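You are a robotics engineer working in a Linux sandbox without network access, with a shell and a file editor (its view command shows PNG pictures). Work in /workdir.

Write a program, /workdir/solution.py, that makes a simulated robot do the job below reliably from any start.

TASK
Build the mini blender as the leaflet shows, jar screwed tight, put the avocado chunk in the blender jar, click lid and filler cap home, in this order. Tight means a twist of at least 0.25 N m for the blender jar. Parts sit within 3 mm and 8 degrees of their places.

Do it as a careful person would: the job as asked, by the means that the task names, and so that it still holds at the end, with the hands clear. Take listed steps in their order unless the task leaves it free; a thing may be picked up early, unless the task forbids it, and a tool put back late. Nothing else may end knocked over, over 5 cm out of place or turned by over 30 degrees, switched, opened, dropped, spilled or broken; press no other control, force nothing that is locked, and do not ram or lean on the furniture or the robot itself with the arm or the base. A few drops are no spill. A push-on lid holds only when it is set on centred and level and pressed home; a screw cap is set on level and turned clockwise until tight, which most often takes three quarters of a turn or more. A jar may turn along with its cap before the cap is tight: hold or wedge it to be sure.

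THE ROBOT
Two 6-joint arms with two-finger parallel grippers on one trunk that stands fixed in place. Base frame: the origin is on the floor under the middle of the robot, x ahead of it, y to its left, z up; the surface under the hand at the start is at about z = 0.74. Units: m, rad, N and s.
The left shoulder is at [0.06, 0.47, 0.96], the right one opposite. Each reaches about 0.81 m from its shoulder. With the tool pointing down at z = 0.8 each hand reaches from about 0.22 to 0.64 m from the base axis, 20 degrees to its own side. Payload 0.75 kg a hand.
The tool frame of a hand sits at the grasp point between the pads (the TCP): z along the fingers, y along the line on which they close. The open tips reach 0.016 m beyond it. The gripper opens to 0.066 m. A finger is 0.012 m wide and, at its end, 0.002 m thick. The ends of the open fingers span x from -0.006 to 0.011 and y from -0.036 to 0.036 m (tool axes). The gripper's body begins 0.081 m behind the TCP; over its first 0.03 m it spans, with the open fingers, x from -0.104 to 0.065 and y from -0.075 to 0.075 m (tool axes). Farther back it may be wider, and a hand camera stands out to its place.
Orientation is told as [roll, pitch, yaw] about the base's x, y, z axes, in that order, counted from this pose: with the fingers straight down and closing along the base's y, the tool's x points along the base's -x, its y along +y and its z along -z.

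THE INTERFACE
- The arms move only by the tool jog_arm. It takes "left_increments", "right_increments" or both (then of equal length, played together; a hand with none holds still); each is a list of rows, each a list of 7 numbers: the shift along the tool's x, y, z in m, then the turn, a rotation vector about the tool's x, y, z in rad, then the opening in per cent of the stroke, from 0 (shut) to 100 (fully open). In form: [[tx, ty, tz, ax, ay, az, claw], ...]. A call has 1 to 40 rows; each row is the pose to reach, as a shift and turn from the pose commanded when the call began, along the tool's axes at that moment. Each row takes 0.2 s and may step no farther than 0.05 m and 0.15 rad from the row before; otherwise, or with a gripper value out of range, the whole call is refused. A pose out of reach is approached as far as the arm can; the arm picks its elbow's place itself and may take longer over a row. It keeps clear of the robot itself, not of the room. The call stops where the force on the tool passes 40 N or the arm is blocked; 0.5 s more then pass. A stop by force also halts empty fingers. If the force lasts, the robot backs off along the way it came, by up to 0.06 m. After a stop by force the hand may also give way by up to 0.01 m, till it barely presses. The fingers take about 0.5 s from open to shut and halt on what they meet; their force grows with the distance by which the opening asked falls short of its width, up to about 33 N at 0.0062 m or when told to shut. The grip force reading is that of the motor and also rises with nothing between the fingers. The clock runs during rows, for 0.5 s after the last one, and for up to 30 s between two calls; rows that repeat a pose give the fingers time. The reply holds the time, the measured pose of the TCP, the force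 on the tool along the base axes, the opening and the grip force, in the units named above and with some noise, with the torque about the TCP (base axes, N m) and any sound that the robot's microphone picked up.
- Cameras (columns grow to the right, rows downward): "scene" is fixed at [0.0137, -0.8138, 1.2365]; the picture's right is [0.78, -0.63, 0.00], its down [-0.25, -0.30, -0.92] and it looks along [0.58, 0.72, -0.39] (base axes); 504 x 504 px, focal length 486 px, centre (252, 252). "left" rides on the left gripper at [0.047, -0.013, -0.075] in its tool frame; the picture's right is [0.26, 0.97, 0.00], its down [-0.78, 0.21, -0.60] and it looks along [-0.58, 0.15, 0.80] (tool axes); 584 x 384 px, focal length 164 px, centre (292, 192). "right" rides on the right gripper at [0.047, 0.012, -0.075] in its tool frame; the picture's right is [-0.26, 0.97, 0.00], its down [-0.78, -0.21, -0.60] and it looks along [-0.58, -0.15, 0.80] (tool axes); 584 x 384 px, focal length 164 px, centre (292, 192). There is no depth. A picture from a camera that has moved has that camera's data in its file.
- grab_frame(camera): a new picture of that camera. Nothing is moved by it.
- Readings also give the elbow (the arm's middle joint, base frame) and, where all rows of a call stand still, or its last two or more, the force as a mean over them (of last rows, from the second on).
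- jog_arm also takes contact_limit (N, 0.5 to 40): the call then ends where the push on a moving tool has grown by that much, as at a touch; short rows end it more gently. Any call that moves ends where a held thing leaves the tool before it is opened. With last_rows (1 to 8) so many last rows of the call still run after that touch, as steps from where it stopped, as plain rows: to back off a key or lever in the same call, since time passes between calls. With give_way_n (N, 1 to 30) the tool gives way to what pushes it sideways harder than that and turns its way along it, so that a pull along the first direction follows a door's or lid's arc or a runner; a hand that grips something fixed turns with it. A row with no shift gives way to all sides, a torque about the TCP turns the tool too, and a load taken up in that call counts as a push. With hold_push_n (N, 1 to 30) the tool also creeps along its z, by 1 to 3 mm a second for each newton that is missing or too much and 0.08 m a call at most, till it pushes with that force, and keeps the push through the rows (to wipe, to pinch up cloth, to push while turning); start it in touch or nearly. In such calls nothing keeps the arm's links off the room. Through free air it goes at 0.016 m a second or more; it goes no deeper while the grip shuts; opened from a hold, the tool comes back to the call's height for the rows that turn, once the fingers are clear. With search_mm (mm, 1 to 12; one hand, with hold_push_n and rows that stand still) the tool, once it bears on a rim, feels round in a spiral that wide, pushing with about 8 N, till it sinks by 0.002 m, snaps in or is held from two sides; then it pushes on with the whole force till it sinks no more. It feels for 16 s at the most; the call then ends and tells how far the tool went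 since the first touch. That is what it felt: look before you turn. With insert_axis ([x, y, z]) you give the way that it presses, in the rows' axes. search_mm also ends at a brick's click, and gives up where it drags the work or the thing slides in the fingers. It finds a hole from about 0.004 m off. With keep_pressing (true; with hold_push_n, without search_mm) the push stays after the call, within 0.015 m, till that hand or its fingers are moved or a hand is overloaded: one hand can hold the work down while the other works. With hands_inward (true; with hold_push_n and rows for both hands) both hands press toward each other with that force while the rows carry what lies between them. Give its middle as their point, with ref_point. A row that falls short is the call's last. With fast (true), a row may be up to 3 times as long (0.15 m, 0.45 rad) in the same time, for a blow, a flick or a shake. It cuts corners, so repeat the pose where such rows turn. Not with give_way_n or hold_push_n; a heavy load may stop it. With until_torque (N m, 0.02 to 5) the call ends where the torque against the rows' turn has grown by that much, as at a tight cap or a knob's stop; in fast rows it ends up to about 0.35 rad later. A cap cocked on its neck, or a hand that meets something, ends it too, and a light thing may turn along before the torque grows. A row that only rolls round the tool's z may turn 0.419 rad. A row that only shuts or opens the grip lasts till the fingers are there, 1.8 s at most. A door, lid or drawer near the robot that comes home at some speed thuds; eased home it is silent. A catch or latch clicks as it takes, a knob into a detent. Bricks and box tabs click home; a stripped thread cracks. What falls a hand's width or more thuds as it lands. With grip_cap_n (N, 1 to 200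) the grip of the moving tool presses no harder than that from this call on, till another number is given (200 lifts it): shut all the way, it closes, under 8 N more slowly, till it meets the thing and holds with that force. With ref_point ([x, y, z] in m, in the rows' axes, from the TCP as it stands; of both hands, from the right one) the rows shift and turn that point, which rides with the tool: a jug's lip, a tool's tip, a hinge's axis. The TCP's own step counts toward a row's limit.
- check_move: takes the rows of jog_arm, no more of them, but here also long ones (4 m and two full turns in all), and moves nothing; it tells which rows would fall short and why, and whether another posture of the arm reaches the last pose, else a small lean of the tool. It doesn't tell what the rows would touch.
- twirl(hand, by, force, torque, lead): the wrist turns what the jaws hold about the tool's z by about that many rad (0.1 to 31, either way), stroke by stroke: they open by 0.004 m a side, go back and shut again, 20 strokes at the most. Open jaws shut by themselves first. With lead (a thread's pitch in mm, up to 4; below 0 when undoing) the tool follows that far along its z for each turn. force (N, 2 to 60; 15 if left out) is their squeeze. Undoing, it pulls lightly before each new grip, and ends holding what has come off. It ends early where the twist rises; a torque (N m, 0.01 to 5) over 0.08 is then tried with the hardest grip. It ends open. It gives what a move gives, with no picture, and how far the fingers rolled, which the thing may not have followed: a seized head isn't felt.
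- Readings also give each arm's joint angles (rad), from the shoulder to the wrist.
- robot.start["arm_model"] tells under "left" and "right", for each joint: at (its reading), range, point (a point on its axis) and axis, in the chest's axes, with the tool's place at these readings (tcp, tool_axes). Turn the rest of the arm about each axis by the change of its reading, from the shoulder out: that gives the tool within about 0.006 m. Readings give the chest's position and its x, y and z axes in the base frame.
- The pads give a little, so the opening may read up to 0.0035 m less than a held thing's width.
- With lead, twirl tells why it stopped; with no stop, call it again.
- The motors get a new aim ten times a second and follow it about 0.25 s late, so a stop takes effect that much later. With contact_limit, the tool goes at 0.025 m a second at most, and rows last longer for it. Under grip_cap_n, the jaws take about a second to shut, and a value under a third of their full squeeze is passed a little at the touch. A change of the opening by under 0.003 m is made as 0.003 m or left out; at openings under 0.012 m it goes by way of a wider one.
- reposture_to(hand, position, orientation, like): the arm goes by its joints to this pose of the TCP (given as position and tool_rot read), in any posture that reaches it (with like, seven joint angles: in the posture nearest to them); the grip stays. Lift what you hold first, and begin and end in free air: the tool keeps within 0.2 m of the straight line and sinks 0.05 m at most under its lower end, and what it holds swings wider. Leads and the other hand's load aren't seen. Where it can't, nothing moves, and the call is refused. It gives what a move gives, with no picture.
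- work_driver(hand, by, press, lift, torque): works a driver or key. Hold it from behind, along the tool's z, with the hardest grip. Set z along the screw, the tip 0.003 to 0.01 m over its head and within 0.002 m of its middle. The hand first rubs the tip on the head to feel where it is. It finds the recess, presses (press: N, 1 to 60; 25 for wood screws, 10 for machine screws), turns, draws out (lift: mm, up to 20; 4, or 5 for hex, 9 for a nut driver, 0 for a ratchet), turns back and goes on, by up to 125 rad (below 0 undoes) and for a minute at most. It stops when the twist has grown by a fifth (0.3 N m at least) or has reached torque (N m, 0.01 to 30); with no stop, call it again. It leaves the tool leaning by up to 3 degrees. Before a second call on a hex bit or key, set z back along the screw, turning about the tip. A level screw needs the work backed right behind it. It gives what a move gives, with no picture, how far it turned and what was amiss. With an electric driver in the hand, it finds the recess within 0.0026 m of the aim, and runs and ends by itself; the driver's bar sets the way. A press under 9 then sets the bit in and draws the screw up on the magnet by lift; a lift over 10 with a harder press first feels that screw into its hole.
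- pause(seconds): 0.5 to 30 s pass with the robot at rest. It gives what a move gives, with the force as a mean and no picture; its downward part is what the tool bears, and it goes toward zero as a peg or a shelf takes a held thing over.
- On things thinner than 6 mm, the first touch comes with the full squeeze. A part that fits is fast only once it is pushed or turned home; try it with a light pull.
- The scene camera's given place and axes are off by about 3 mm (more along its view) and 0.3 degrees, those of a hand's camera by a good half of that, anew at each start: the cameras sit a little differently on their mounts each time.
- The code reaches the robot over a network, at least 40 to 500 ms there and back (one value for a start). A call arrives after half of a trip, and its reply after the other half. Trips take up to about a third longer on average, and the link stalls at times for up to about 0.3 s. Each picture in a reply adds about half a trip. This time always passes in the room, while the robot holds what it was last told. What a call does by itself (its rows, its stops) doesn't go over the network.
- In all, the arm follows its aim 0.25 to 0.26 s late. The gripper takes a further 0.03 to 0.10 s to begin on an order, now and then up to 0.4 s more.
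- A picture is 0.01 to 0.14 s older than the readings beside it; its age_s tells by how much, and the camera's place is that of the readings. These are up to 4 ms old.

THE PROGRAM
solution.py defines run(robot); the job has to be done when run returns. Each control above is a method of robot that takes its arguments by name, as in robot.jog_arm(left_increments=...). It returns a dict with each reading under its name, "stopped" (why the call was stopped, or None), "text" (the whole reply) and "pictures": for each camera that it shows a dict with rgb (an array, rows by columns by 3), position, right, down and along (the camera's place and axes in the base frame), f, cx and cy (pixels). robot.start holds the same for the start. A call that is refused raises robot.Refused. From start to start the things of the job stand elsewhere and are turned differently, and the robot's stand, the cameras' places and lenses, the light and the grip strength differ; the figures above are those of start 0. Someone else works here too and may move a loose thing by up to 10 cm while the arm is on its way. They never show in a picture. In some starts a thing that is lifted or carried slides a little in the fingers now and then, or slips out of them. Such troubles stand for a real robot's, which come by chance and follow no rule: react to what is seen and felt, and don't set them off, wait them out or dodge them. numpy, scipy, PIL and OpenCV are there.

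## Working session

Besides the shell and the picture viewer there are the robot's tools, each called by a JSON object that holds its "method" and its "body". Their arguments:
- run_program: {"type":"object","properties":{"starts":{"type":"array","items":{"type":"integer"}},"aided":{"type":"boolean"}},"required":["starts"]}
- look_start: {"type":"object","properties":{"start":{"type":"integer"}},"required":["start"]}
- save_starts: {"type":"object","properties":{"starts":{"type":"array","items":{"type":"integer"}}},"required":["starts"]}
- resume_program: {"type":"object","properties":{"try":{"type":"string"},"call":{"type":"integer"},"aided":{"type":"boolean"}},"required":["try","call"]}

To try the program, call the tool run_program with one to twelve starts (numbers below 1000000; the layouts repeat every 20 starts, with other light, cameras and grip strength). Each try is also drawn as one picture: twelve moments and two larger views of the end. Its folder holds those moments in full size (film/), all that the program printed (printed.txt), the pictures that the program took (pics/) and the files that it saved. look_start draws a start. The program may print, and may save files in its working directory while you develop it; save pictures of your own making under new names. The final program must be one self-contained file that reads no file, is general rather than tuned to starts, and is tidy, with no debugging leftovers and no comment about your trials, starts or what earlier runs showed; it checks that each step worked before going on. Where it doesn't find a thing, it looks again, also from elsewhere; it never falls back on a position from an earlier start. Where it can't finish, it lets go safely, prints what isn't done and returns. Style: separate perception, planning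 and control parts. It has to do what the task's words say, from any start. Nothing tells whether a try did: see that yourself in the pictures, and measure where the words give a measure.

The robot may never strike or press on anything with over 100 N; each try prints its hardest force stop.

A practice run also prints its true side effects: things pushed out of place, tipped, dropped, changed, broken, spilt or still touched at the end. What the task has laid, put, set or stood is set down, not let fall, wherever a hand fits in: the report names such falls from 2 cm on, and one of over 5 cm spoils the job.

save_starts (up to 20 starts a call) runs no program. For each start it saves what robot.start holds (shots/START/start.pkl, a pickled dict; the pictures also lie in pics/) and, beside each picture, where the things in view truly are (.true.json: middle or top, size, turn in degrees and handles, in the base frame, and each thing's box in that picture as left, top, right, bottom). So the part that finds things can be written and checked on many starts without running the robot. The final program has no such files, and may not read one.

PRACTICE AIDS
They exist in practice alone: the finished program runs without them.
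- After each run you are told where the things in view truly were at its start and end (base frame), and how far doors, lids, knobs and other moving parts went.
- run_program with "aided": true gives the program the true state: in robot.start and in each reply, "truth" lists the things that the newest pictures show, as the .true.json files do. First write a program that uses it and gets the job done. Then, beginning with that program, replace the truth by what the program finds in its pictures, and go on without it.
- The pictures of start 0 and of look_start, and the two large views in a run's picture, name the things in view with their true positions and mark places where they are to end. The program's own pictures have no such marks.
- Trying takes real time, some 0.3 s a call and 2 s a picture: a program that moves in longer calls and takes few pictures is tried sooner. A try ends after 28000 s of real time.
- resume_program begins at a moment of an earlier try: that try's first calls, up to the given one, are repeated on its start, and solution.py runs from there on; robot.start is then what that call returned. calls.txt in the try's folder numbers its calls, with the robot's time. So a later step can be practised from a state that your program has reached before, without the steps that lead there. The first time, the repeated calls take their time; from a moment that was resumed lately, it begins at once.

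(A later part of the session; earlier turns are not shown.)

```bash
cd /workdir && ls && wc -l src/*.py dev/*.py && cat src/a_geometry.py src/b_control.py
```

```text
dev
pics
runs
shots
solution.py
src
start0
   184 src/a_geometry.py
   219 src/b_control.py
   494 src/c_vision.py
   106 src/d_models.py
   173 src/e_scene.py
   288 src/f_plan.py
   476 src/g_job.py
     7 dev/build.py
    11 dev/calls.py
     5 dev/ed.py
    36 dev/explib.py
     2 dev/fitkp.py
    67 dev/gfit.py
    50 dev/globfit.py
    30 dev/kin.py
  1940 dev/lib.py
    22 dev/logs.py
    19 dev/mont.py
    67 dev/trayfit.py
    35 dev/viz.py
    32 dev/x1.py
    22 dev/x2.py
    10 dev/x3.py
    32 dev/x4.py
    15 dev/x5.py
    12 dev/x6.py
    12 dev/x7.py
    12 dev/x_aid.py
    38 dev/x_common.py
    89 dev/x_log.py
   100 dev/x_mech.py
  4605 total
"""Builds the mini blender, puts the avocado in and closes it.

The file has four parts: geometry, control (arms), perception (hand cameras) and planning (the job).
Lengths are in m and angles in rad unless a name or a comment says otherwise.
"""
import copy

import cv2
import numpy as np
from scipy.spatial import cKDTree
from scipy.spatial.transform import Rotation

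MM = 1e-3
DEG = np.pi / 180
TABLE_Z = 0.740
TRAY_Z = 0.7445
UP = np.array([0.0, 0.0, 1.0])
FINGERS_DOWN = np.diag([-1.0, 1.0, -1.0])
LONGEST_STRETCH = 0.596


class Setback(Exception):
    """A step did not work out."""


# ======================================================================================
# Geometry
# ======================================================================================

def turn(vector):
    return cv2.Rodrigues(np.asarray(vector, float))[0]


def turn_vector(matrix):
    return Rotation.from_matrix(matrix[:3, :3]).as_rotvec()


def frame(point=(0, 0, 0), axes=None):
    pose = np.eye(4)
    pose[:3, 3] = point
    if axes is not None:
        pose[:3, :3] = axes
    return pose


def upright(x, y, z, yaw=0.0):
    return frame((x, y, z), turn((0, 0, yaw)))


def inverse(pose):
    return frame(-pose[:3, :3].T @ pose[:3, 3], pose[:3, :3].T)


def carry(pose, points):
    return np.asarray(points) @ pose[:3, :3].T + pose[:3, 3]


def nudged(pose, twist):
    """The pose shifted and turned about its own origin, along the outer axes."""
    return frame(pose[:3, 3] + twist[:3], turn(twist[3:]) @ pose[:3, :3])


def swung(point, vector):
    """The motion that turns about a point."""
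    return frame(point, turn(vector)) @ frame(-point)


def twist_between(start, end):
    return np.r_[end[:3, 3] - start[:3, 3], turn_vector(end[:3, :3] @ start[:3, :3].T)]


def raised(pose, height):
    return frame(pose[:3, 3] + height * UP, pose[:3, :3])


def yaw_of(pose):
    return np.arctan2(pose[1, 0] - pose[0, 1], pose[0, 0] + pose[1, 1])


def lean_of(pose):
    return np.arccos(np.clip(pose[2, 2], -1, 1))


def wrap(angle, period=2 * np.pi):
    return (angle + period / 2) % period - period / 2


def unit(vectors):
    return vectors / (np.linalg.norm(vectors, axis=-1, keepdims=True) + 1e-12)


def tool_axes(heading, tilt):
    """Fingers that lean toward the heading and close along a level line across it."""
    return turn((0, 0, heading)) @ turn((0, -tilt, 0)) @ FINGERS_DOWN


class Chain:
    """Kinematics of one arm."""

    JOINTS = [0, 1, 3, 4, 5, 6]

    def __init__(self, model, chest):
        self.home = np.array(model["at"])[self.JOINTS]
        self.limits = np.array(model["range"])[self.JOINTS]
        self.points = np.array(model["point"])[self.JOINTS] + chest
        self.axes = unit(np.array(model["axis"])[self.JOINTS])
        axes = Rotation.from_matrix(np.array(model["tool_axes"]).T).as_matrix()
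        self.tool = frame(np.array(model["tcp"]) + chest, axes)

    @property
    def shoulder(self):
        return self.points[1]

    def adjusted(self, stand, offsets):
        """The chain on a displaced stand, with offsets added to its joint readings."""
        chain = copy.copy(self)
        chain.home, chain.tool = self.home - offsets, stand @ self.tool
        chain.points, chain.axes = carry(stand, self.points), self.axes @ stand[:3, :3].T
        return chain

    def _walk(self, joints):
        pose, axes, points = np.eye(4), [], []
        for axis, point, angle in zip(self.axes, self.points, joints - self.home):
            axes.append(pose[:3, :3] @ axis)
            points.append(carry(pose, point))
            step = turn(axis * angle)
            pose = pose @ frame(point - step @ point, step)
        return pose @ self.tool, np.array(axes), np.array(points)

    def pose(self, joints):
        return self._walk(joints)[0]

    def jacobian(self, joints):
        pose, axes, points = self._walk(joints)
        return np.vstack([np.cross(axes, pose[:3, 3] - points).T, axes.T])

    def solve(self, target, joints):
        """The joint angles near the given ones that reach the target, or None."""
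        joints = np.array(joints, float)
        for _ in range(40):
            error = twist_between(self.pose(joints), target)
            if np.abs(error).max() < 1e-6:
                return joints
            slope = self.jacobian(joints)
            step = np.linalg.solve(slope.T @ slope + 1e-7 * np.eye(6), slope.T @ error)
            joints += step * min(1.0, 0.3 / np.abs(step).max())
        return None

    def blend(self, joints, pose, spreads=(0.6e-3, 0.25 * MM, 0.8e-3)):
        """A compromise of joint angles and a tool pose, given the spreads of angle, place and turn."""
        weights = 1 / np.repeat(spreads[1:], 3)
        slope = self.jacobian(joints) * weights[:, None]
        error = twist_between(self.pose(joints), pose) * weights
        return joints + np.linalg.solve(slope.T @ slope + np.eye(6) / spreads[0] ** 2, slope.T @ error)

    def weight_torques(self, joints):
        """Roughly what the arm's weight asks of the shoulder and the elbow (N m), zero for the other joints."""
        pose, axes, points = self._walk(joints)
        centres = np.array([(points[1] + points[2]) / 2, (points[2] + points[4]) / 2, carry(pose, (0, 0, -0.11))])
        weights = np.outer([8.0, 9.0, 9.0], -UP)
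        torques = np.zeros(6)
        for k in (1, 2):
            torques[k] = axes[k] @ np.cross(centres[k - 1:] - points[k], weights[k - 1:]).sum(0)
        return torques

    def stretch(self, target):
        """How far the wrist is from the shoulder with the tool at the target."""
        length = np.linalg.norm(self.tool[:3, 3] - self.points[4])
        return np.linalg.norm(carry(target, (0, 0, -length)) - self.shoulder)

    def posture(self, target):
        """Elbow-up joint angles for the target, clear of the limits and of a straight wrist, or None."""
        if self.stretch(target) > LONGEST_STRETCH:
            return None
        seed = self.home.copy()
        now, wanted = self.tool[:3, 3] - self.shoulder, target[:3, 3] - self.shoulder
        seed[0] += self.axes[0, 2] * wrap(np.arctan2(wanted[1], wanted[0]) - np.arctan2(now[1], now[0]))
        seed[5] = wrap(seed[5] + self.axes[5, 2] * yaw_of(target @ inverse(self.pose(seed))))
        joints = self.solve(target, seed)
        if joints is None:
            return None
        joints[5] = wrap(joints[5])
        free = np.all((joints > self.limits[:, 0] + 0.1) & (joints < self.limits[:, 1] - 0.1))
        return joints if free and joints[4] > 0.3 else None


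# ======================================================================================
# Control
# ======================================================================================

STROKE = 0.066
JOINT_STIFFNESS = np.array([45.0, 280.0, 260.0, 15.0, 80.0, 10.0])  # N m per rad
SAG = 2.45e-3  # rad per N m of the arm's weight
FRICTION = 1.85e-3  # rad per N m of the arm's weight
PLAIN_FRICTION = np.array([2.0, 0.0, 0.0, 1.5, 2.5, 2.5]) * 1e-3  # rad


class Arm:
    """Moves one arm in joint space, making up for the sag and the friction of its soft joints.

    `told` is the chain by which the robot reads and takes poses, `chain` the calibrated one. A joint stays put
    while its aim lies within a dead band below its angle, so it is aimed at that end of the band in whose
    direction it has to go, and at the middle when it has to stay.
    """

    def __init__(self, robot, side):
        self.robot, self.side = robot, side
        start = robot.start
        self.told = self.chain = Chain(start["arm_model"][side], np.array(start["chest position"]))
        self._read(start)
        self.told_mount = self.mount = inverse(self.pose) @ camera_pose(start["pictures"][side])
        self.trim = np.zeros(6)
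        self.claw = 100.0
        self.aim = None
        self.load = None  # the range of the opening while the hand holds something
        self.clicks = 0

    def _read(self, reply):
        axes = Rotation.from_euler("xyz", reply[self.side + "_tool_rot"]).as_matrix() @ FINGERS_DOWN
        angles = np.array(reply[self.side + "_joint angles"])[Chain.JOINTS]
        self.joints = self.told.blend(angles, frame(reply[self.side + "_position"], axes))
        self.width = reply[self.side + "_gripper_width"]
        self.squeeze = reply[self.side + "_finger_force"]
        self.force = np.array(reply.get(self.side + "_mean force", reply[self.side + "_wrist_force"]))
        self.torque = np.array(reply[self.side + "_torque"])
        self.reply = reply

    def _call(self, control, **arguments):
        try:
            self._read(control(**arguments))
        except self.robot.Refused as refusal:
            raise Setback(f"the robot refused a move ({refusal})") from refusal
        self.clicks += any("heard" in line and ("snap" in line or "click" in line)
                           for line in self.reply["text"].splitlines())

    @property
    def pose(self):
        return self.chain.pose(self.joints)

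    def look(self):
        return Picture(self.robot.grab_frame(camera=self.side)["pictures"][self.side], self)

    def lead(self, joints, ways=0):
        """The aims for the joints to arrive at these angles going their ways (1, -1, or 0 to stay)."""
        torques = self.told.weight_torques(joints)
        return joints - SAG * torques + self.trim + ways * (PLAIN_FRICTION + FRICTION * np.abs(torques))

    def anchor(self):
        """Makes the commanded pose known without moving the hand."""
        self.aim = self.lead(self.joints)
        pose = self.told.pose(self.aim)
        angles = Rotation.from_matrix(pose[:3, :3] @ FINGERS_DOWN).as_euler("xyz")
        self._call(self.robot.reposture_to, hand=self.side, position=pose[:3, 3].tolist(),
                   orientation=angles.tolist(), like=np.insert(self.aim, 2, 0).tolist())

    def play(self, aims, **options):
        """Sends joint aims as rows and tells whether they all ran."""
        rows, last = [], self.aim
        for aim in aims:
            step = twist_between(self.told.pose(last), self.told.pose(aim))
            parts = int(max(np.linalg.norm(step[:3]) / 0.045, np.linalg.norm(step[3:]) / 0.135)) + 1
            rows += [last + (aim - last) * (k + 1) / parts for k in range(parts)]
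            last = aim
        for first in range(0, len(rows), 40):
            chunk, back = rows[first:first + 40], inverse(self.told.pose(self.aim))
            steps = [back @ self.told.pose(aim) for aim in chunk]
            increments = [[*map(float, step[:3, 3]), *map(float, turn_vector(step)), float(self.claw)]
                          for step in steps]
            self._call(self.robot.jog_arm, **{self.side + "_increments": increments}, **options)
            self.aim, stopped = chunk[-1], self.reply["stopped"] or "out of reach" in self.reply["text"]
            if stopped:
                self.anchor()
            if self.load and not self.load[0] < self.width < self.load[1]:
                self.load = None
                raise Setback("it slipped out of the fingers")
            if stopped:
                return False
        return True

    def follow(self, path, free=True):
        """Leads the joint readings along a path; in free air, what they miss its end by trims later aims."""
        aims = []
        for last, joints in zip([self.joints, *path], path):
            step = joints - last
            ways = np.sign(step) * (np.abs(step) > 0.02 * np.abs(step).max())
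            aims.append(self.lead(joints, ways))
        done = self.play(aims + aims[-1:])
        if free:
            if not done:
                raise Setback("the arm was stopped on its way")
            self.trim += 0.2 * (ways != 0) * np.clip(path[-1] - self.joints, -4e-3, 4e-3)

    def settle(self, target, tolerance=0.7 * MM, tries=6):
        """Nudges the hand until it is read within the tolerance of the target."""
        for _ in range(tries):
            error = twist_between(self.pose, target)
            if np.linalg.norm(error[:3]) < tolerance and np.linalg.norm(error[3:]) < 0.8 * DEG:
                return True
            goal = self.chain.blend(self.joints, target, (max(8e-3, 4 * np.linalg.norm(error)), 0.3 * MM, 6e-3))
            ways = np.sign(goal - self.joints) * (np.abs(goal - self.joints) > 0.7e-3)
            self.play([self.lead(goal, ways)] * 2)
            self.trim += 0.25 * (ways != 0) * np.clip(goal - self.joints, -4e-3, 4e-3)
        return False

    def _eased(self, target, pace, least=0):
        step = twist_between(self.pose, target)
        count = int(max(np.linalg.norm(step[:3]) / pace, np.linalg.norm(step[3:]) / (4 * pace), least)) + 2
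        return (1 - np.cos(np.pi * np.arange(1, count + 1) / count)) / 2

    def path(self, poses):
        path = [self.joints]
        for pose in poses:
            path.append(self.chain.solve(pose, path[-1]))
            if path[-1] is None:
                raise Setback("a pose is out of reach")
        return path[1:]

    def move(self, target, pace=0.02, free=True):
        """Goes to the target along a straight line, by about `pace` for each row."""
        start, step = self.pose, twist_between(self.pose, target)
        self.follow(self.path([nudged(start, share * step) for share in self._eased(target, pace)]), free)

    def haul(self, target, stride=0.015):
        """Goes to the target against friction, leaning into it by as much as the joints trail."""
        start, step = self.pose, twist_between(self.pose, target)
        count = int(np.linalg.norm(step[:3]) / stride) + 1
        strain = np.zeros(6)
        for joints in self.path([nudged(start, min((k + 1) / count, 1) * step) for k in range(count + 2)]):
            last, aim = self.aim, self.lead(joints) + strain
            if not self.play([last + (aim - last) * share for share in (0.33, 0.67, 1)]):
                return
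            strain = np.clip(strain + 0.6 * (joints - self.joints), -6 / JOINT_STIFFNESS, 6 / JOINT_STIFFNESS)

    def swing(self, target, pace=0.022):
        """Goes to the target with all joints turning in step."""
        goal = self.chain.posture(target)
        if goal is None:
            raise Setback("a pose is out of reach")
        step = goal - self.joints
        shares = self._eased(target, pace, np.abs(step).max() / (4 * pace))
        self.follow([self.joints + share * step for share in shares])

    def aloft(self, pose, height):
        """The pose raised to at least that height, and drawn toward the shoulder as far as the reach demands."""
        pose = raised(pose, max(0.0, height - pose[2, 3]))
        inward = unit((self.chain.shoulder - pose[:3, 3]) * (1, 1, 0))
        for _ in range(60):
            if self.chain.stretch(pose) < LONGEST_STRETCH - 2 * MM:
                break
            pose[:3, 3] += 3 * MM * inward
        return pose

    def travel(self, target, height):
        """Goes up to the height, across, and down to the target."""
        if self.pose[2, 3] < height - 5 * MM:
            self.move(self.aloft(self.pose, height))
        above = self.aloft(target, height)
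        self.swing(above)
        if not np.allclose(above, target):
            self.move(target)

    def rest(self):
        """Lets every joint stand free in the middle of its dead band."""
        self.play([self.lead(self.joints)] * 2)

    def set_fingers(self, width, squeeze=200):
        self.claw = float(np.clip(100 * width / STROKE, 0, 100))
        self.play([self.aim] * (6 if squeeze < 200 else 3), grip_cap_n=squeeze)

    def bear(self, joints, force, twist=(0, 0, 0)):
        """The aims that make the hand, held up at these readings, exert a force and a twist."""
        torques = self.chain.jacobian(joints).T @ np.r_[force, twist]
        ways = np.sign(torques) * (np.abs(torques) > 0.3) * np.array([0, 1, 1, 0, 0, 0])
        return self.lead(joints, ways) + torques / JOINT_STIFFNESS

    def press(self, force):
        """Pushes straight down, free to slide sideways."""
        self.play([self.bear(self.joints, -force * UP)] * 3)

    def lower(self, target):
        """Goes down to the target in short steps until something bears the hand; tells how far above it that is."""
        gap = self.pose[2, 3] - target[2, 3]
        while gap > -2 * MM:
            gap -= 4 * MM
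            self.move(raised(target, gap), 3 * MM, free=False)
            if self.force[2] > 6:
                break
        for _ in range(4):
            height = self.pose[2, 3]
            self.press(5)
            if height - self.pose[2, 3] < 0.5 * MM:
                break
        return self.pose[2, 3] - target[2, 3]

    @property
    def clockwise(self):
        """The sign with which the last joint turns the hand clockwise, seen from above."""
        return -np.sign(self.chain.jacobian(self.joints)[5, 5])

    @property
    def twist(self):
        """The clockwise twist that the hand exerts, by the torque reading and by how far the wrist trails."""
        return (self.torque[2] + JOINT_STIFFNESS[5] * self.clockwise * (self.aim[5] - self.joints[5]) - 0.1) / 2
```

```bash
cd /workdir && cat src/c_vision.py
```

```text
# ======================================================================================
# Perception: pictures, outlines and fitting
# ======================================================================================

# Colour weights whose sum is higher on a thing of that tone than on what surrounds it.
TONES = {
    "dark": (-0.33, -0.34, -0.33), "light": (0.33, 0.34, 0.33), "red": (1.0, -0.6, -0.4),
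    "lime": (0.0, 1.0, -1.0), "yellow": (0.3, 0.7, -1.0), "blue": (-1.0, 0.2, 0.8),
    "pink": (0.7, -1.0, 0.3), "unblue": (1.0, -0.2, -0.8), "unlime": (0.0, -1.0, 1.0),
    "glass": (-3.0, 2.5, 0.0), "any": (0.0, 0.0, 0.0),
}

# Convex pieces that cover the finger on the tool's +y side when it is shut (mm, tool axes).
FINGER_HULLS = [
    [(7.7, 0, 16), (-1.8, 0, 16), (7.6, 2.1, 17), (-1.8, 2.1, 17), (18.5, 5, -35), (18.5, 24, -35), (-26, 7, -52),
     (-26, 22, -52)],
    [(18.5, 5, -35), (25, 6, -44), (25, 6, -56), (18.5, 26, -35), (25, 36, -44), (25, 40, -56), (-26, 7, -52),
     (-21, 8, -70), (15, 8, -72), (15, 44, -72)],
]


class View:
    """A picture and the pose of its camera."""

    def __init__(self, data):
        self.rgb = cv2.GaussianBlur(np.asarray(data["rgb"], np.float32), (0, 0), 0.5)
        self.focal = data["f"]
        self.centre = np.array([data["cx"], data["cy"]]) - 0.5
        self.told_pose = camera_pose(data)
        self.clear = np.ones(self.rgb.shape[:2], np.uint8)

    @property
    def pose(self):
        return self.told_pose

    def pixels(self, points):
        """Where points given in the camera's axes show."""
        return self.centre + self.focal * points[..., :2] / np.maximum(points[..., 2:], 4 * MM)

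    def project(self, points):
        return self.pixels(carry(inverse(self.pose), points))

    def rays(self, pixels):
        """The points at unit depth, in the camera's axes, that show at the pixels."""
        return np.c_[(pixels - self.centre) / self.focal, np.ones(len(pixels))]

    def sample(self, pixels, image=None):
        image = self.rgb if image is None else image
        grid = np.asarray(pixels, np.float32).reshape(len(pixels), -1, 2)
        values = cv2.remap(image, grid[..., 0], grid[..., 1], cv2.INTER_LINEAR, borderMode=cv2.BORDER_REPLICATE)
        return values.reshape(np.shape(pixels)[:-1] + image.shape[2:])

    def shows(self, pixels):
        rows, columns = self.clear.shape
        at = np.rint(pixels).astype(int)
        inside = (at[..., 0] > 1) & (at[..., 0] < columns - 2) & (at[..., 1] > 1) & (at[..., 1] < rows - 2)
        return inside & (self.clear[at[..., 1].clip(0, rows - 1), at[..., 0].clip(0, columns - 1)] > 0)

    def hull(self, points):
        """The hull, in pixels, of points given in the camera's axes."""
        return cv2.convexHull(np.rint(self.pixels(points).clip(-3000, 3000)).astype(np.int32))

    def hide(self, points, margin=2):
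        """Leaves out the hull of points given in the camera's axes."""
        hull = self.hull(points)
        cv2.fillConvexPoly(self.clear, hull, 0)
        cv2.polylines(self.clear, [hull], True, 0, 2 * margin)

    def plan(self, points):
        """The colours at a grid of points, and where the picture shows them."""
        local = carry(inverse(self.pose), points)
        pixels = self.pixels(local)
        return self.sample(pixels), self.shows(pixels) & (local[..., 2] > 0.5 * np.abs(local[..., 0]))


class Picture(View):
    """A picture of a hand camera with the joint readings and the opening that belong to it."""

    def __init__(self, data, arm):
        super().__init__(data)
        self.arm = arm
        self.joints = arm.told.blend(arm.joints, self.told_pose @ inverse(arm.told_mount))
        self.width = arm.width
        self.hide_hand()

    @property
    def tool(self):
        return self.arm.chain.pose(self.joints)

    @property
    def pose(self):
        return self.tool @ self.arm.mount

    def hide_hand(self):
        self.clear[:] = 1
        for side in (1, -1):
            for hull in FINGER_HULLS:
                points = (np.array(hull) * MM + (0, self.width / 2, 0)) * (1, side, 1)
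                self.hide(carry(inverse(self.arm.mount), points))
        self.clear[int(0.9 * len(self.clear)):] = 0


def camera_pose(data):
    axes = Rotation.from_matrix(np.c_[data["right"], data["down"], data["along"]]).as_matrix()
    return frame(data["position"], axes)


class Solid:
    """A profile swept round a rectangle, or round a point (all in mm).

    The profile lists (offset, height, tone) up the outside and down the inside; a tone belongs to the face
    that begins at its corner, and faces without one give no edges. Creases lists the corners whose edge
    counts even where both of its faces show.
    """

    CELL = 0.25 * MM
    MARGIN = 12 * MM

    def __init__(self, profile, half=(0, 0), at=(0, 0, 0), yaw=0.0, creases=(), spacing=1.2, opaque=True):
        self.profile = np.array([corner[:2] for corner in profile], float) * MM
        self.tones = [corner[2] for corner in profile]
        self.half = np.array(half, float) * MM
        self.pose = upright(*(np.array(at, float) * MM), yaw)
        self.creases = creases
        self.spacing = spacing * MM
        self.opaque = opaque
        along = unit(np.roll(self.profile, -1, 0) - self.profile)
        self.along = along
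        self.normals = np.c_[along[:, 1], -along[:, 0]]
        self.convex = np.sum(np.roll(self.normals, 1, 0) * along, 1) < 0
        self.core, self.outward = self._path()
        self.low = self.profile[:, 1].min() - self.MARGIN
        cells = np.rint((self.profile - (0, self.low)) / self.CELL).astype(np.int32)
        inside = cv2.fillPoly(np.zeros(cells.max(0)[::-1] + int(self.MARGIN / self.CELL), np.uint8), [cells], 1)
        self.depths = self.CELL * (cv2.distanceTransform(1 - inside, cv2.DIST_L2, 5)
                                   - cv2.distanceTransform(inside, cv2.DIST_L2, 5))

    def _path(self):
        steps = int(np.clip(np.pi / 2 * self.profile[:, 0].max() / self.spacing, 4, 30))
        corners = self.half * np.array([(1, 1), (-1, 1), (-1, -1), (1, -1)])
        core, angles = [], []
        for k, corner in enumerate(corners):
            core += [corner] * steps
            angles += list((k + (np.arange(steps) + 0.5) / steps) * np.pi / 2)
            side = corners[(k + 1) % 4] - corner
            count = int(np.linalg.norm(side) / self.spacing)
            core += [corner + side * (i + 0.5) / count for i in range(count)]
            angles += [(k + 1) * np.pi / 2] * count
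        return np.array(core), np.c_[np.cos(angles), np.sin(angles)]

    def _ring(self, corner):
        offset, height = self.profile[corner % len(self.profile)]
        return np.c_[self.core + offset * self.outward, np.full(len(self.core), height)]

    def _direction(self, vector):
        return np.c_[vector[0] * self.outward, np.full(len(self.core), vector[1])]

    def corners(self):
        return carry(self.pose, np.vstack([self._ring(i)[::3] for i in range(len(self.profile))]))

    def distance(self, points):
        """How far outside the solid the points are, up to the margin."""
        local = carry(inverse(self.pose), points)
        offset = np.linalg.norm(np.maximum(np.abs(local[..., :2]) - self.half, 0), axis=-1)
        rows = np.rint((local[..., 2] - self.low) / self.CELL).astype(int).clip(0, self.depths.shape[0] - 1)
        columns = np.rint(offset / self.CELL).astype(int).clip(0, self.depths.shape[1] - 1)
        return self.depths[rows, columns]

    def edges(self, eye):
        """Rows of point, step to the next point, direction out of the toned face, and tone weights."""
        eye = carry(inverse(self.pose), eye)
        rings = [self._ring(i) for i in range(len(self.profile) + 1)]
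        faces = [self._direction(normal) for normal in self.normals]
        facing = [np.sum(face * (eye - ring), 1) for face, ring in zip(faces, rings)]
        rows = [np.zeros((0, 12))]

        def add(points, steps, out, weights):
            rows.append(np.c_[points, steps, out, np.tile(weights, (len(points), 1))])

        for i, tone in enumerate(self.tones):
            ring, before = rings[i], self.tones[i - 1]
            steps = (np.roll(ring, -1, 0) - np.roll(ring, 1, 0)) / 2
            front, front_before = facing[i] > 0, facing[i - 1] > 0
            if self.convex[i] and self.profile[i, 0] > 0:
                for chosen, shown in ((front & ~front_before, tone), (front_before & ~front, before)):
                    if shown:
                        add(ring[chosen], steps[chosen], (faces[i] + faces[i - 1])[chosen], TONES[shown])
            if i in self.creases:
                chosen = front & front_before
                weights = np.subtract(TONES[before or "any"], TONES[tone or "any"])
                add(ring[chosen], steps[chosen], self._direction(self.along[i])[chosen], weights)
            if tone and self.normals[i, 0] > 0.1:
                for k in np.nonzero(front != np.roll(front, 1))[0]:
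                    share = facing[i][k] / (facing[i][k] - facing[i][k - 1])
                    low, high = (r[k] + share * (r[k - 1] - r[k]) for r in (ring, rings[i + 1]))
                    count = max(1, int(np.linalg.norm(high - low) / self.spacing))
                    points = low + np.outer((np.arange(count) + 0.5) / count, high - low)
                    add(points, np.tile((high - low) / count, (count, 1)), np.tile(faces[i][k], (count, 1)),
                        TONES[tone])
        rows = np.vstack(rows)
        axes = self.pose[:3, :3].T
        return np.c_[carry(self.pose, rows[:, :3]), rows[:, 3:6] @ axes, rows[:, 6:9] @ axes, rows[:, 9:]]


class Stroke:
    """A straight edge (mm) with a toned face on the side away from `out`."""

    opaque = False

    def __init__(self, start, end, out, tone, count=30):
        start, end = np.array(start, float) * MM, np.array(end, float) * MM
        points = start + np.outer((np.arange(count) + 0.5) / count, end - start)
        self.rows = np.c_[points, np.tile(np.r_[(end - start) / count, out, TONES[tone]], (count, 1))]

    def corners(self):
        return self.rows[:, :3]

    def edges(self, eye):
        return self.rows


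class Hoop(Stroke):
    """A level circle (mm) with a toned face inside it, or outside it."""

    def __init__(self, radius, height, tone, inside=True, count=80):
        angles = np.arange(count) * 2 * np.pi / count
        out = np.c_[np.cos(angles), np.sin(angles), np.zeros(count)]
        self.rows = np.c_[(radius * out + height * UP) * MM, np.cross(UP, out) * radius * MM * angles[1],
                          out if inside else -out, np.tile(TONES[tone], (count, 1))]


class Tube:
    """A straight round bar (mm)."""

    opaque = True

    def __init__(self, start, end, radius, tone):
        self.start, self.end, self.radius, self.tone = np.array(start) * MM, np.array(end) * MM, radius * MM, tone
        self.length = np.linalg.norm(self.end - self.start)
        self.along = (self.end - self.start) / self.length

    def corners(self):
        spikes = 1.3 * self.radius * np.vstack([np.eye(3), -np.eye(3)])
        return np.vstack([self.start + spikes, self.end + spikes])

    def distance(self, points):
        nearest = self.start + np.clip((points - self.start) @ self.along, 0, self.length)[..., None] * self.along
        return np.linalg.norm(points - nearest, axis=-1) - self.radius

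    def edges(self, eye):
        steps = np.arange(2 * MM, self.length - MM, 1.5 * MM)
        out = unit(np.cross(self.along, eye - self.start))
        return np.array([np.r_[self.start + step * self.along + side * self.radius * out, 1.5 * MM * self.along,
                               side * out, TONES[self.tone]] for step in steps for side in (1, -1)])


class Screen:
    """A solid at a pose, in the way of something else."""

    def __init__(self, solid, pose):
        self.solid, self.back, self.opaque = solid, inverse(pose), solid.opaque

    def distance(self, points):
        return self.solid.distance(carry(self.back, points))


def visible_edges(shape, eye, screens=()):
    """The edges of a list of solids that neither they nor the screens hide from the eye."""
    rows = np.vstack([solid.edges(eye) for solid in shape])
    depths = np.r_[np.arange(1, 20, 1.0), np.arange(20, 90, 2.5)] * MM
    rays = rows[:, None, :3] + unit(eye - rows[:, :3])[:, None] * depths[:, None]
    hidden = np.zeros(len(rows), bool)
    for solid in [*shape, *screens]:
        if solid.opaque:
            hidden |= solid.distance(rays).min(1) < -0.6 * MM
    return rows[~hidden]


def edge_strength(colours, weights, gap):
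    """The step of each row of colours in its tone, as a share of the brightness there."""
    steps = colours[:, :-gap] - colours[:, gap:]
    toned = np.einsum("ijk,ik->ij", steps, weights)
    plain = np.linalg.norm(steps, axis=2) / np.sqrt(3)
    return np.where(np.abs(weights).sum(1, keepdims=True) > 0, toned, plain)


class Sighting:
    """A shape in a picture; `place` maps the unknowns of a fit to the shape's pose in the camera's axes."""

    def __init__(self, picture, shape, place, screens=(), masked=True, jitter=(0.25 * MM, 0.06 * DEG)):
        self.picture, self.shape, self.place = picture, shape, place
        self.screens, self.masked = screens, masked
        self.firmness = np.diag(np.repeat(jitter, 3) ** -2.0)

    def outline(self, pose):
        """Points, pixels, outward normals, tone weights and shares of the edges that should show."""
        picture = self.picture
        rows = visible_edges(self.shape, inverse(pose)[:3, 3], self.screens)
        points = carry(pose, rows[:, :3])
        pixels = picture.pixels(points)
        steps = picture.pixels(points + rows[:, 3:6] @ pose[:3, :3].T) - pixels
        normals = unit(steps[:, ::-1] * (1, -1))
        out = picture.pixels(points + MM * rows[:, 6:9] @ pose[:3, :3].T) - pixels
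        normals *= np.sign(np.sum(normals * out, 1))[:, None]
        keep = (points[:, 2] > 15 * MM) & (np.linalg.norm(points, axis=1) < 0.5)
        if self.masked:
            keep &= picture.shows(pixels)
        shares = np.minimum(np.linalg.norm(steps, axis=1) / 2.5, 1)
        return rows[keep, :3], pixels[keep], normals[keep], rows[keep, 9:], shares[keep]

    def match(self, pose, reach):
        """Looks for each edge across its expected place."""
        self.points, pixels, self.normals, weights, self.shares = self.outline(pose)
        self.found, self.trust = pixels, np.zeros(len(pixels))
        if not len(pixels):
            return
        stride = 0.5 if reach < 9 else 1.0
        gap = 3
        count = int(np.ceil(reach / stride)) + 2
        across = (np.arange(2 * count + gap + 1) - count - gap / 2) * stride
        lines = pixels[:, None] + self.normals[:, None] * across[:, None]
        colours = self.picture.sample(lines)
        strength = edge_strength(colours, weights, gap)
        offsets = across[:-gap] + gap * stride / 2
        peak = np.zeros(strength.shape, bool)
        peak[:, 1:-1] = (strength[:, 1:-1] >= strength[:, :-2]) & (strength[:, 1:-1] > strength[:, 2:])
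        if self.masked:
            shown = self.picture.shows(lines)
            peak &= shown[:, :-gap] & shown[:, gap:]
        merit = np.where(peak, strength, 0) * np.exp(-0.5 * (offsets / reach) ** 2)
        best = merit.argmax(1).clip(1, len(offsets) - 2)
        index = np.arange(len(best))
        before, top, after = (strength[index, best + k] for k in (-1, 0, 1))
        fraction = (0.5 * (after - before) / np.maximum(2 * top - before - after, 1e-6)).clip(-1, 1)
        self.found = pixels + self.normals * (offsets[best] + fraction * stride)[:, None]
        contrast = top / (6 + 0.08 * colours[index, best + 1].mean(1))
        self.trust = np.where(merit[index, best] > 0, np.clip(contrast - 0.25, 0, 1), 0)

    def misses(self, pose):
        return np.sum((self.picture.pixels(carry(pose, self.points)) - self.found) * self.normals, 1)

    def equations(self, pose, spread):
        """Normal equations for a twist of the shape, softened by the jitter of the picture's pose."""
        points = carry(pose, self.points)
        scale = self.picture.focal / points[:, 2:]
        slope = scale * np.c_[self.normals, -np.sum(self.normals * points[:, :2], 1) / points[:, 2]]
        slope = np.c_[slope, np.cross(points - pose[:3, 3], slope)]
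        misses = self.misses(pose)
        weights = self.shares * self.trust / (1 + (misses / spread) ** 2) ** 2 / max(spread, 0.6) ** 2
        matrix, vector = slope.T @ (slope * weights[:, None]), slope.T @ (weights * misses)
        soften = self.firmness @ np.linalg.inv(matrix + self.firmness)
        return soften @ matrix, soften @ vector


class Fit:
    """Adjusts unknowns, each expected within its spread of zero, until the outlines lie on the pictures' edges."""

    def __init__(self, sightings, spreads, reaches=(6, 4, 2.5, 1.5)):
        spreads = np.array(spreads, float)
        scaled = np.zeros(len(spreads))
        for reach in reaches:
            slopes = []
            for sighting in sightings:
                pose = sighting.place(scaled * spreads)
                sighting.match(pose, reach)
                slopes.append(np.array([twist_between(pose, sighting.place((scaled + step) * spreads))
                                        for step in 1e-3 * np.eye(len(spreads))]).T / 1e-3)
            for spread in (reach, 0.7 * reach, 0.5 * reach, 0.5 * reach):
                matrix, vector = np.eye(len(spreads)), scaled.copy()
                for sighting, slope in zip(sightings, slopes):
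                    own_matrix, own_vector = sighting.equations(sighting.place(scaled * spreads), spread)
                    matrix += slope.T @ own_matrix @ slope
                    vector += slope.T @ own_vector
                scaled -= np.linalg.solve(matrix, vector)
        self.sightings = sightings
        self.values = scaled * spreads
        self.doubts = np.sqrt(np.diag(np.linalg.inv(matrix))) * spreads

    def support(self, sightings=None):
        """The share of the outlines that lies on edges; short outlines count for less."""
        expected = matched = 0.0
        for sighting in sightings or self.sightings:
            close = np.abs(sighting.misses(sighting.place(self.values))) < 1
            expected += sighting.shares.sum()
            matched += np.sum(sighting.shares * np.minimum(2 * sighting.trust, 1) * close)
        return matched / max(expected, 20.0)


def gradients(colours, floor):
    """The slopes of the colours along the columns and the rows, as shares of what counts as a faint edge."""
    scale = 8 * (0.8 + 0.012 * floor)[..., None]
    return [cv2.Sobel(colours, -1, *order) / scale for order in ((1, 0), (0, 1))]


def line_field(across, along):
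    """The doubled direction of the edges, whichever side is brighter; its length nears 1 on clear ones."""
    field = np.dstack([(across ** 2 - along ** 2).mean(2), 2 * (across * along).mean(2)])
    return field / (1 + (across ** 2 + along ** 2).mean(2, keepdims=True))


class Imprint:
    """The edges that a held shape shows in a picture, as points in the tool's axes."""

    def __init__(self, picture, shape, grip):
        pose = inverse(picture.arm.mount) @ grip
        mask = np.zeros_like(picture.clear)
        for solid in shape:
            cv2.fillConvexPoly(mask, picture.hull(carry(pose, solid.corners())), 1)
        field = self._field(picture) * cv2.dilate(mask, np.ones((5, 5), np.uint8))[..., None]
        at = np.argwhere(np.linalg.norm(field, axis=2) > 0.3)
        at = at[::len(at) // 1500 + 1]
        outline = carry(pose, visible_edges(shape, inverse(pose)[:3, 3])[:, :3])
        depths = outline[cKDTree(picture.pixels(outline)).query(at[:, ::-1])[1], 2:]
        self.points = carry(picture.arm.mount, picture.rays(at[:, ::-1]) * depths)
        self.field = field[at[:, 0], at[:, 1]]

    @staticmethod
    def _field(picture):
        colours = cv2.GaussianBlur(picture.rgb, (0, 0), 0.6)
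        return line_field(*gradients(colours, cv2.GaussianBlur(colours.mean(2), (0, 0), 2))) * picture.clear[..., None]

    def likeness(self, picture, motions):
        """How well a later picture agrees with each of the motions in the tool's axes."""
        view = inverse(picture.arm.mount)
        pixels = np.array([picture.pixels(carry(view @ motion, self.points)) for motion in motions])
        return np.einsum("ijk,jk->i", picture.sample(pixels, self._field(picture)), self.field) / np.sum(self.field ** 2)


class Mark:
    """The rim of a level face (mm): a rectangle with rounded corners, or a circle, of one tone."""

    def __init__(self, radius, height, tone, half=(0, 0), at=(0, 0), yaw=0.0, weight=1.0):
        rim = Solid([(0, 0, None), (radius, 0, None), (0, 1, None)], half, spacing=0.5)
        axes = turn((0, 0, yaw))[:2, :2].T
        self.points = (rim.core + radius * MM * rim.outward) @ axes + np.array(at) * MM
        self.normals = rim.outward @ axes
        lengths = np.linalg.norm(self.points - np.roll(self.points, 1, 0), axis=1)
        self.weights = weight * lengths / lengths.sum()
        self.height, self.tone = height * MM, tone

    def kernels(self, yaw, cell):
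        axes = turn((0, 0, yaw))[:2, :2].T
        cells, normals = np.rint(self.points @ axes / cell).astype(int), self.normals @ axes
        if self.tone == "any":
            normals = np.c_[normals[:, 0] ** 2 - normals[:, 1] ** 2, 2 * normals[:, 0] * normals[:, 1]]
        middle = np.abs(cells).max()
        kernels = np.zeros((2 * middle + 1, 2 * middle + 1, 2), np.float32)
        np.add.at(kernels, (cells[:, 1] + middle, cells[:, 0] + middle), normals * self.weights[:, None])
        return kernels


def edge_field(views, points, tone):
    """The outward direction of the edges of a tone over a level grid, as agreed on by the views."""
    total, count = np.zeros(points.shape[:2] + (2,), np.float32), np.zeros(points.shape[:2], np.float32)
    for view in views:
        colours, shown = view.plan(points)
        shown = cv2.erode(shown.astype(np.uint8), np.ones((3, 3), np.uint8))
        colours = cv2.GaussianBlur(colours, (0, 0), 0.9)
        across, along = gradients(colours, colours.mean(2))
        if tone == "any":
            field = line_field(across, along)
        else:
            field = -np.dstack([across @ np.float32(TONES[tone]), along @ np.float32(TONES[tone])])
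            field /= np.sqrt(1 + np.sum(field ** 2, 2, keepdims=True))
        total += field * shown[..., None]
        count += shown
    return total / np.maximum(count, 1)[..., None]


def search(views, marks, centre, radius, floor, yaws=(0.0,), cell=MM, count=4):
    """The upright poses near the centre where the marks fit best, with their scores; floor gives the heights."""
    margin = max(np.linalg.norm(mark.points, axis=1).max() for mark in marks)
    steps = np.arange(-radius - margin, radius + margin, cell)
    grid = np.dstack(np.meshgrid(centre[0] + steps, centre[1] + steps))
    heights = floor(grid)
    fields = {key: edge_field(views, np.dstack([grid, heights + key[0]]), key[1])
              for key in {(mark.height, mark.tone) for mark in marks}}
    scores = np.zeros((len(yaws),) + heights.shape, np.float32)
    for score, yaw in zip(scores, yaws):
        for mark in marks:
            field, kernels = fields[mark.height, mark.tone], mark.kernels(yaw, cell)
            for k in (0, 1):
                score += cv2.filter2D(field[..., k], -1, kernels[..., k], borderType=cv2.BORDER_CONSTANT)
    best = scores.max(0) / sum(mark.weights.sum() for mark in marks)
    best[np.linalg.norm(grid - centre[:2], axis=2) > radius] = -1
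    found = []
    for _ in range(count):
        at = np.unravel_index(best.argmax(), best.shape)
        if best[at] > 0:
            found.append((best[at], upright(*grid[at], heights[at], yaws[scores[:, at[0], at[1]].argmax()])))
        best[np.linalg.norm(grid - grid[at], axis=2) < 0.8 * margin] = -1
    return found
```

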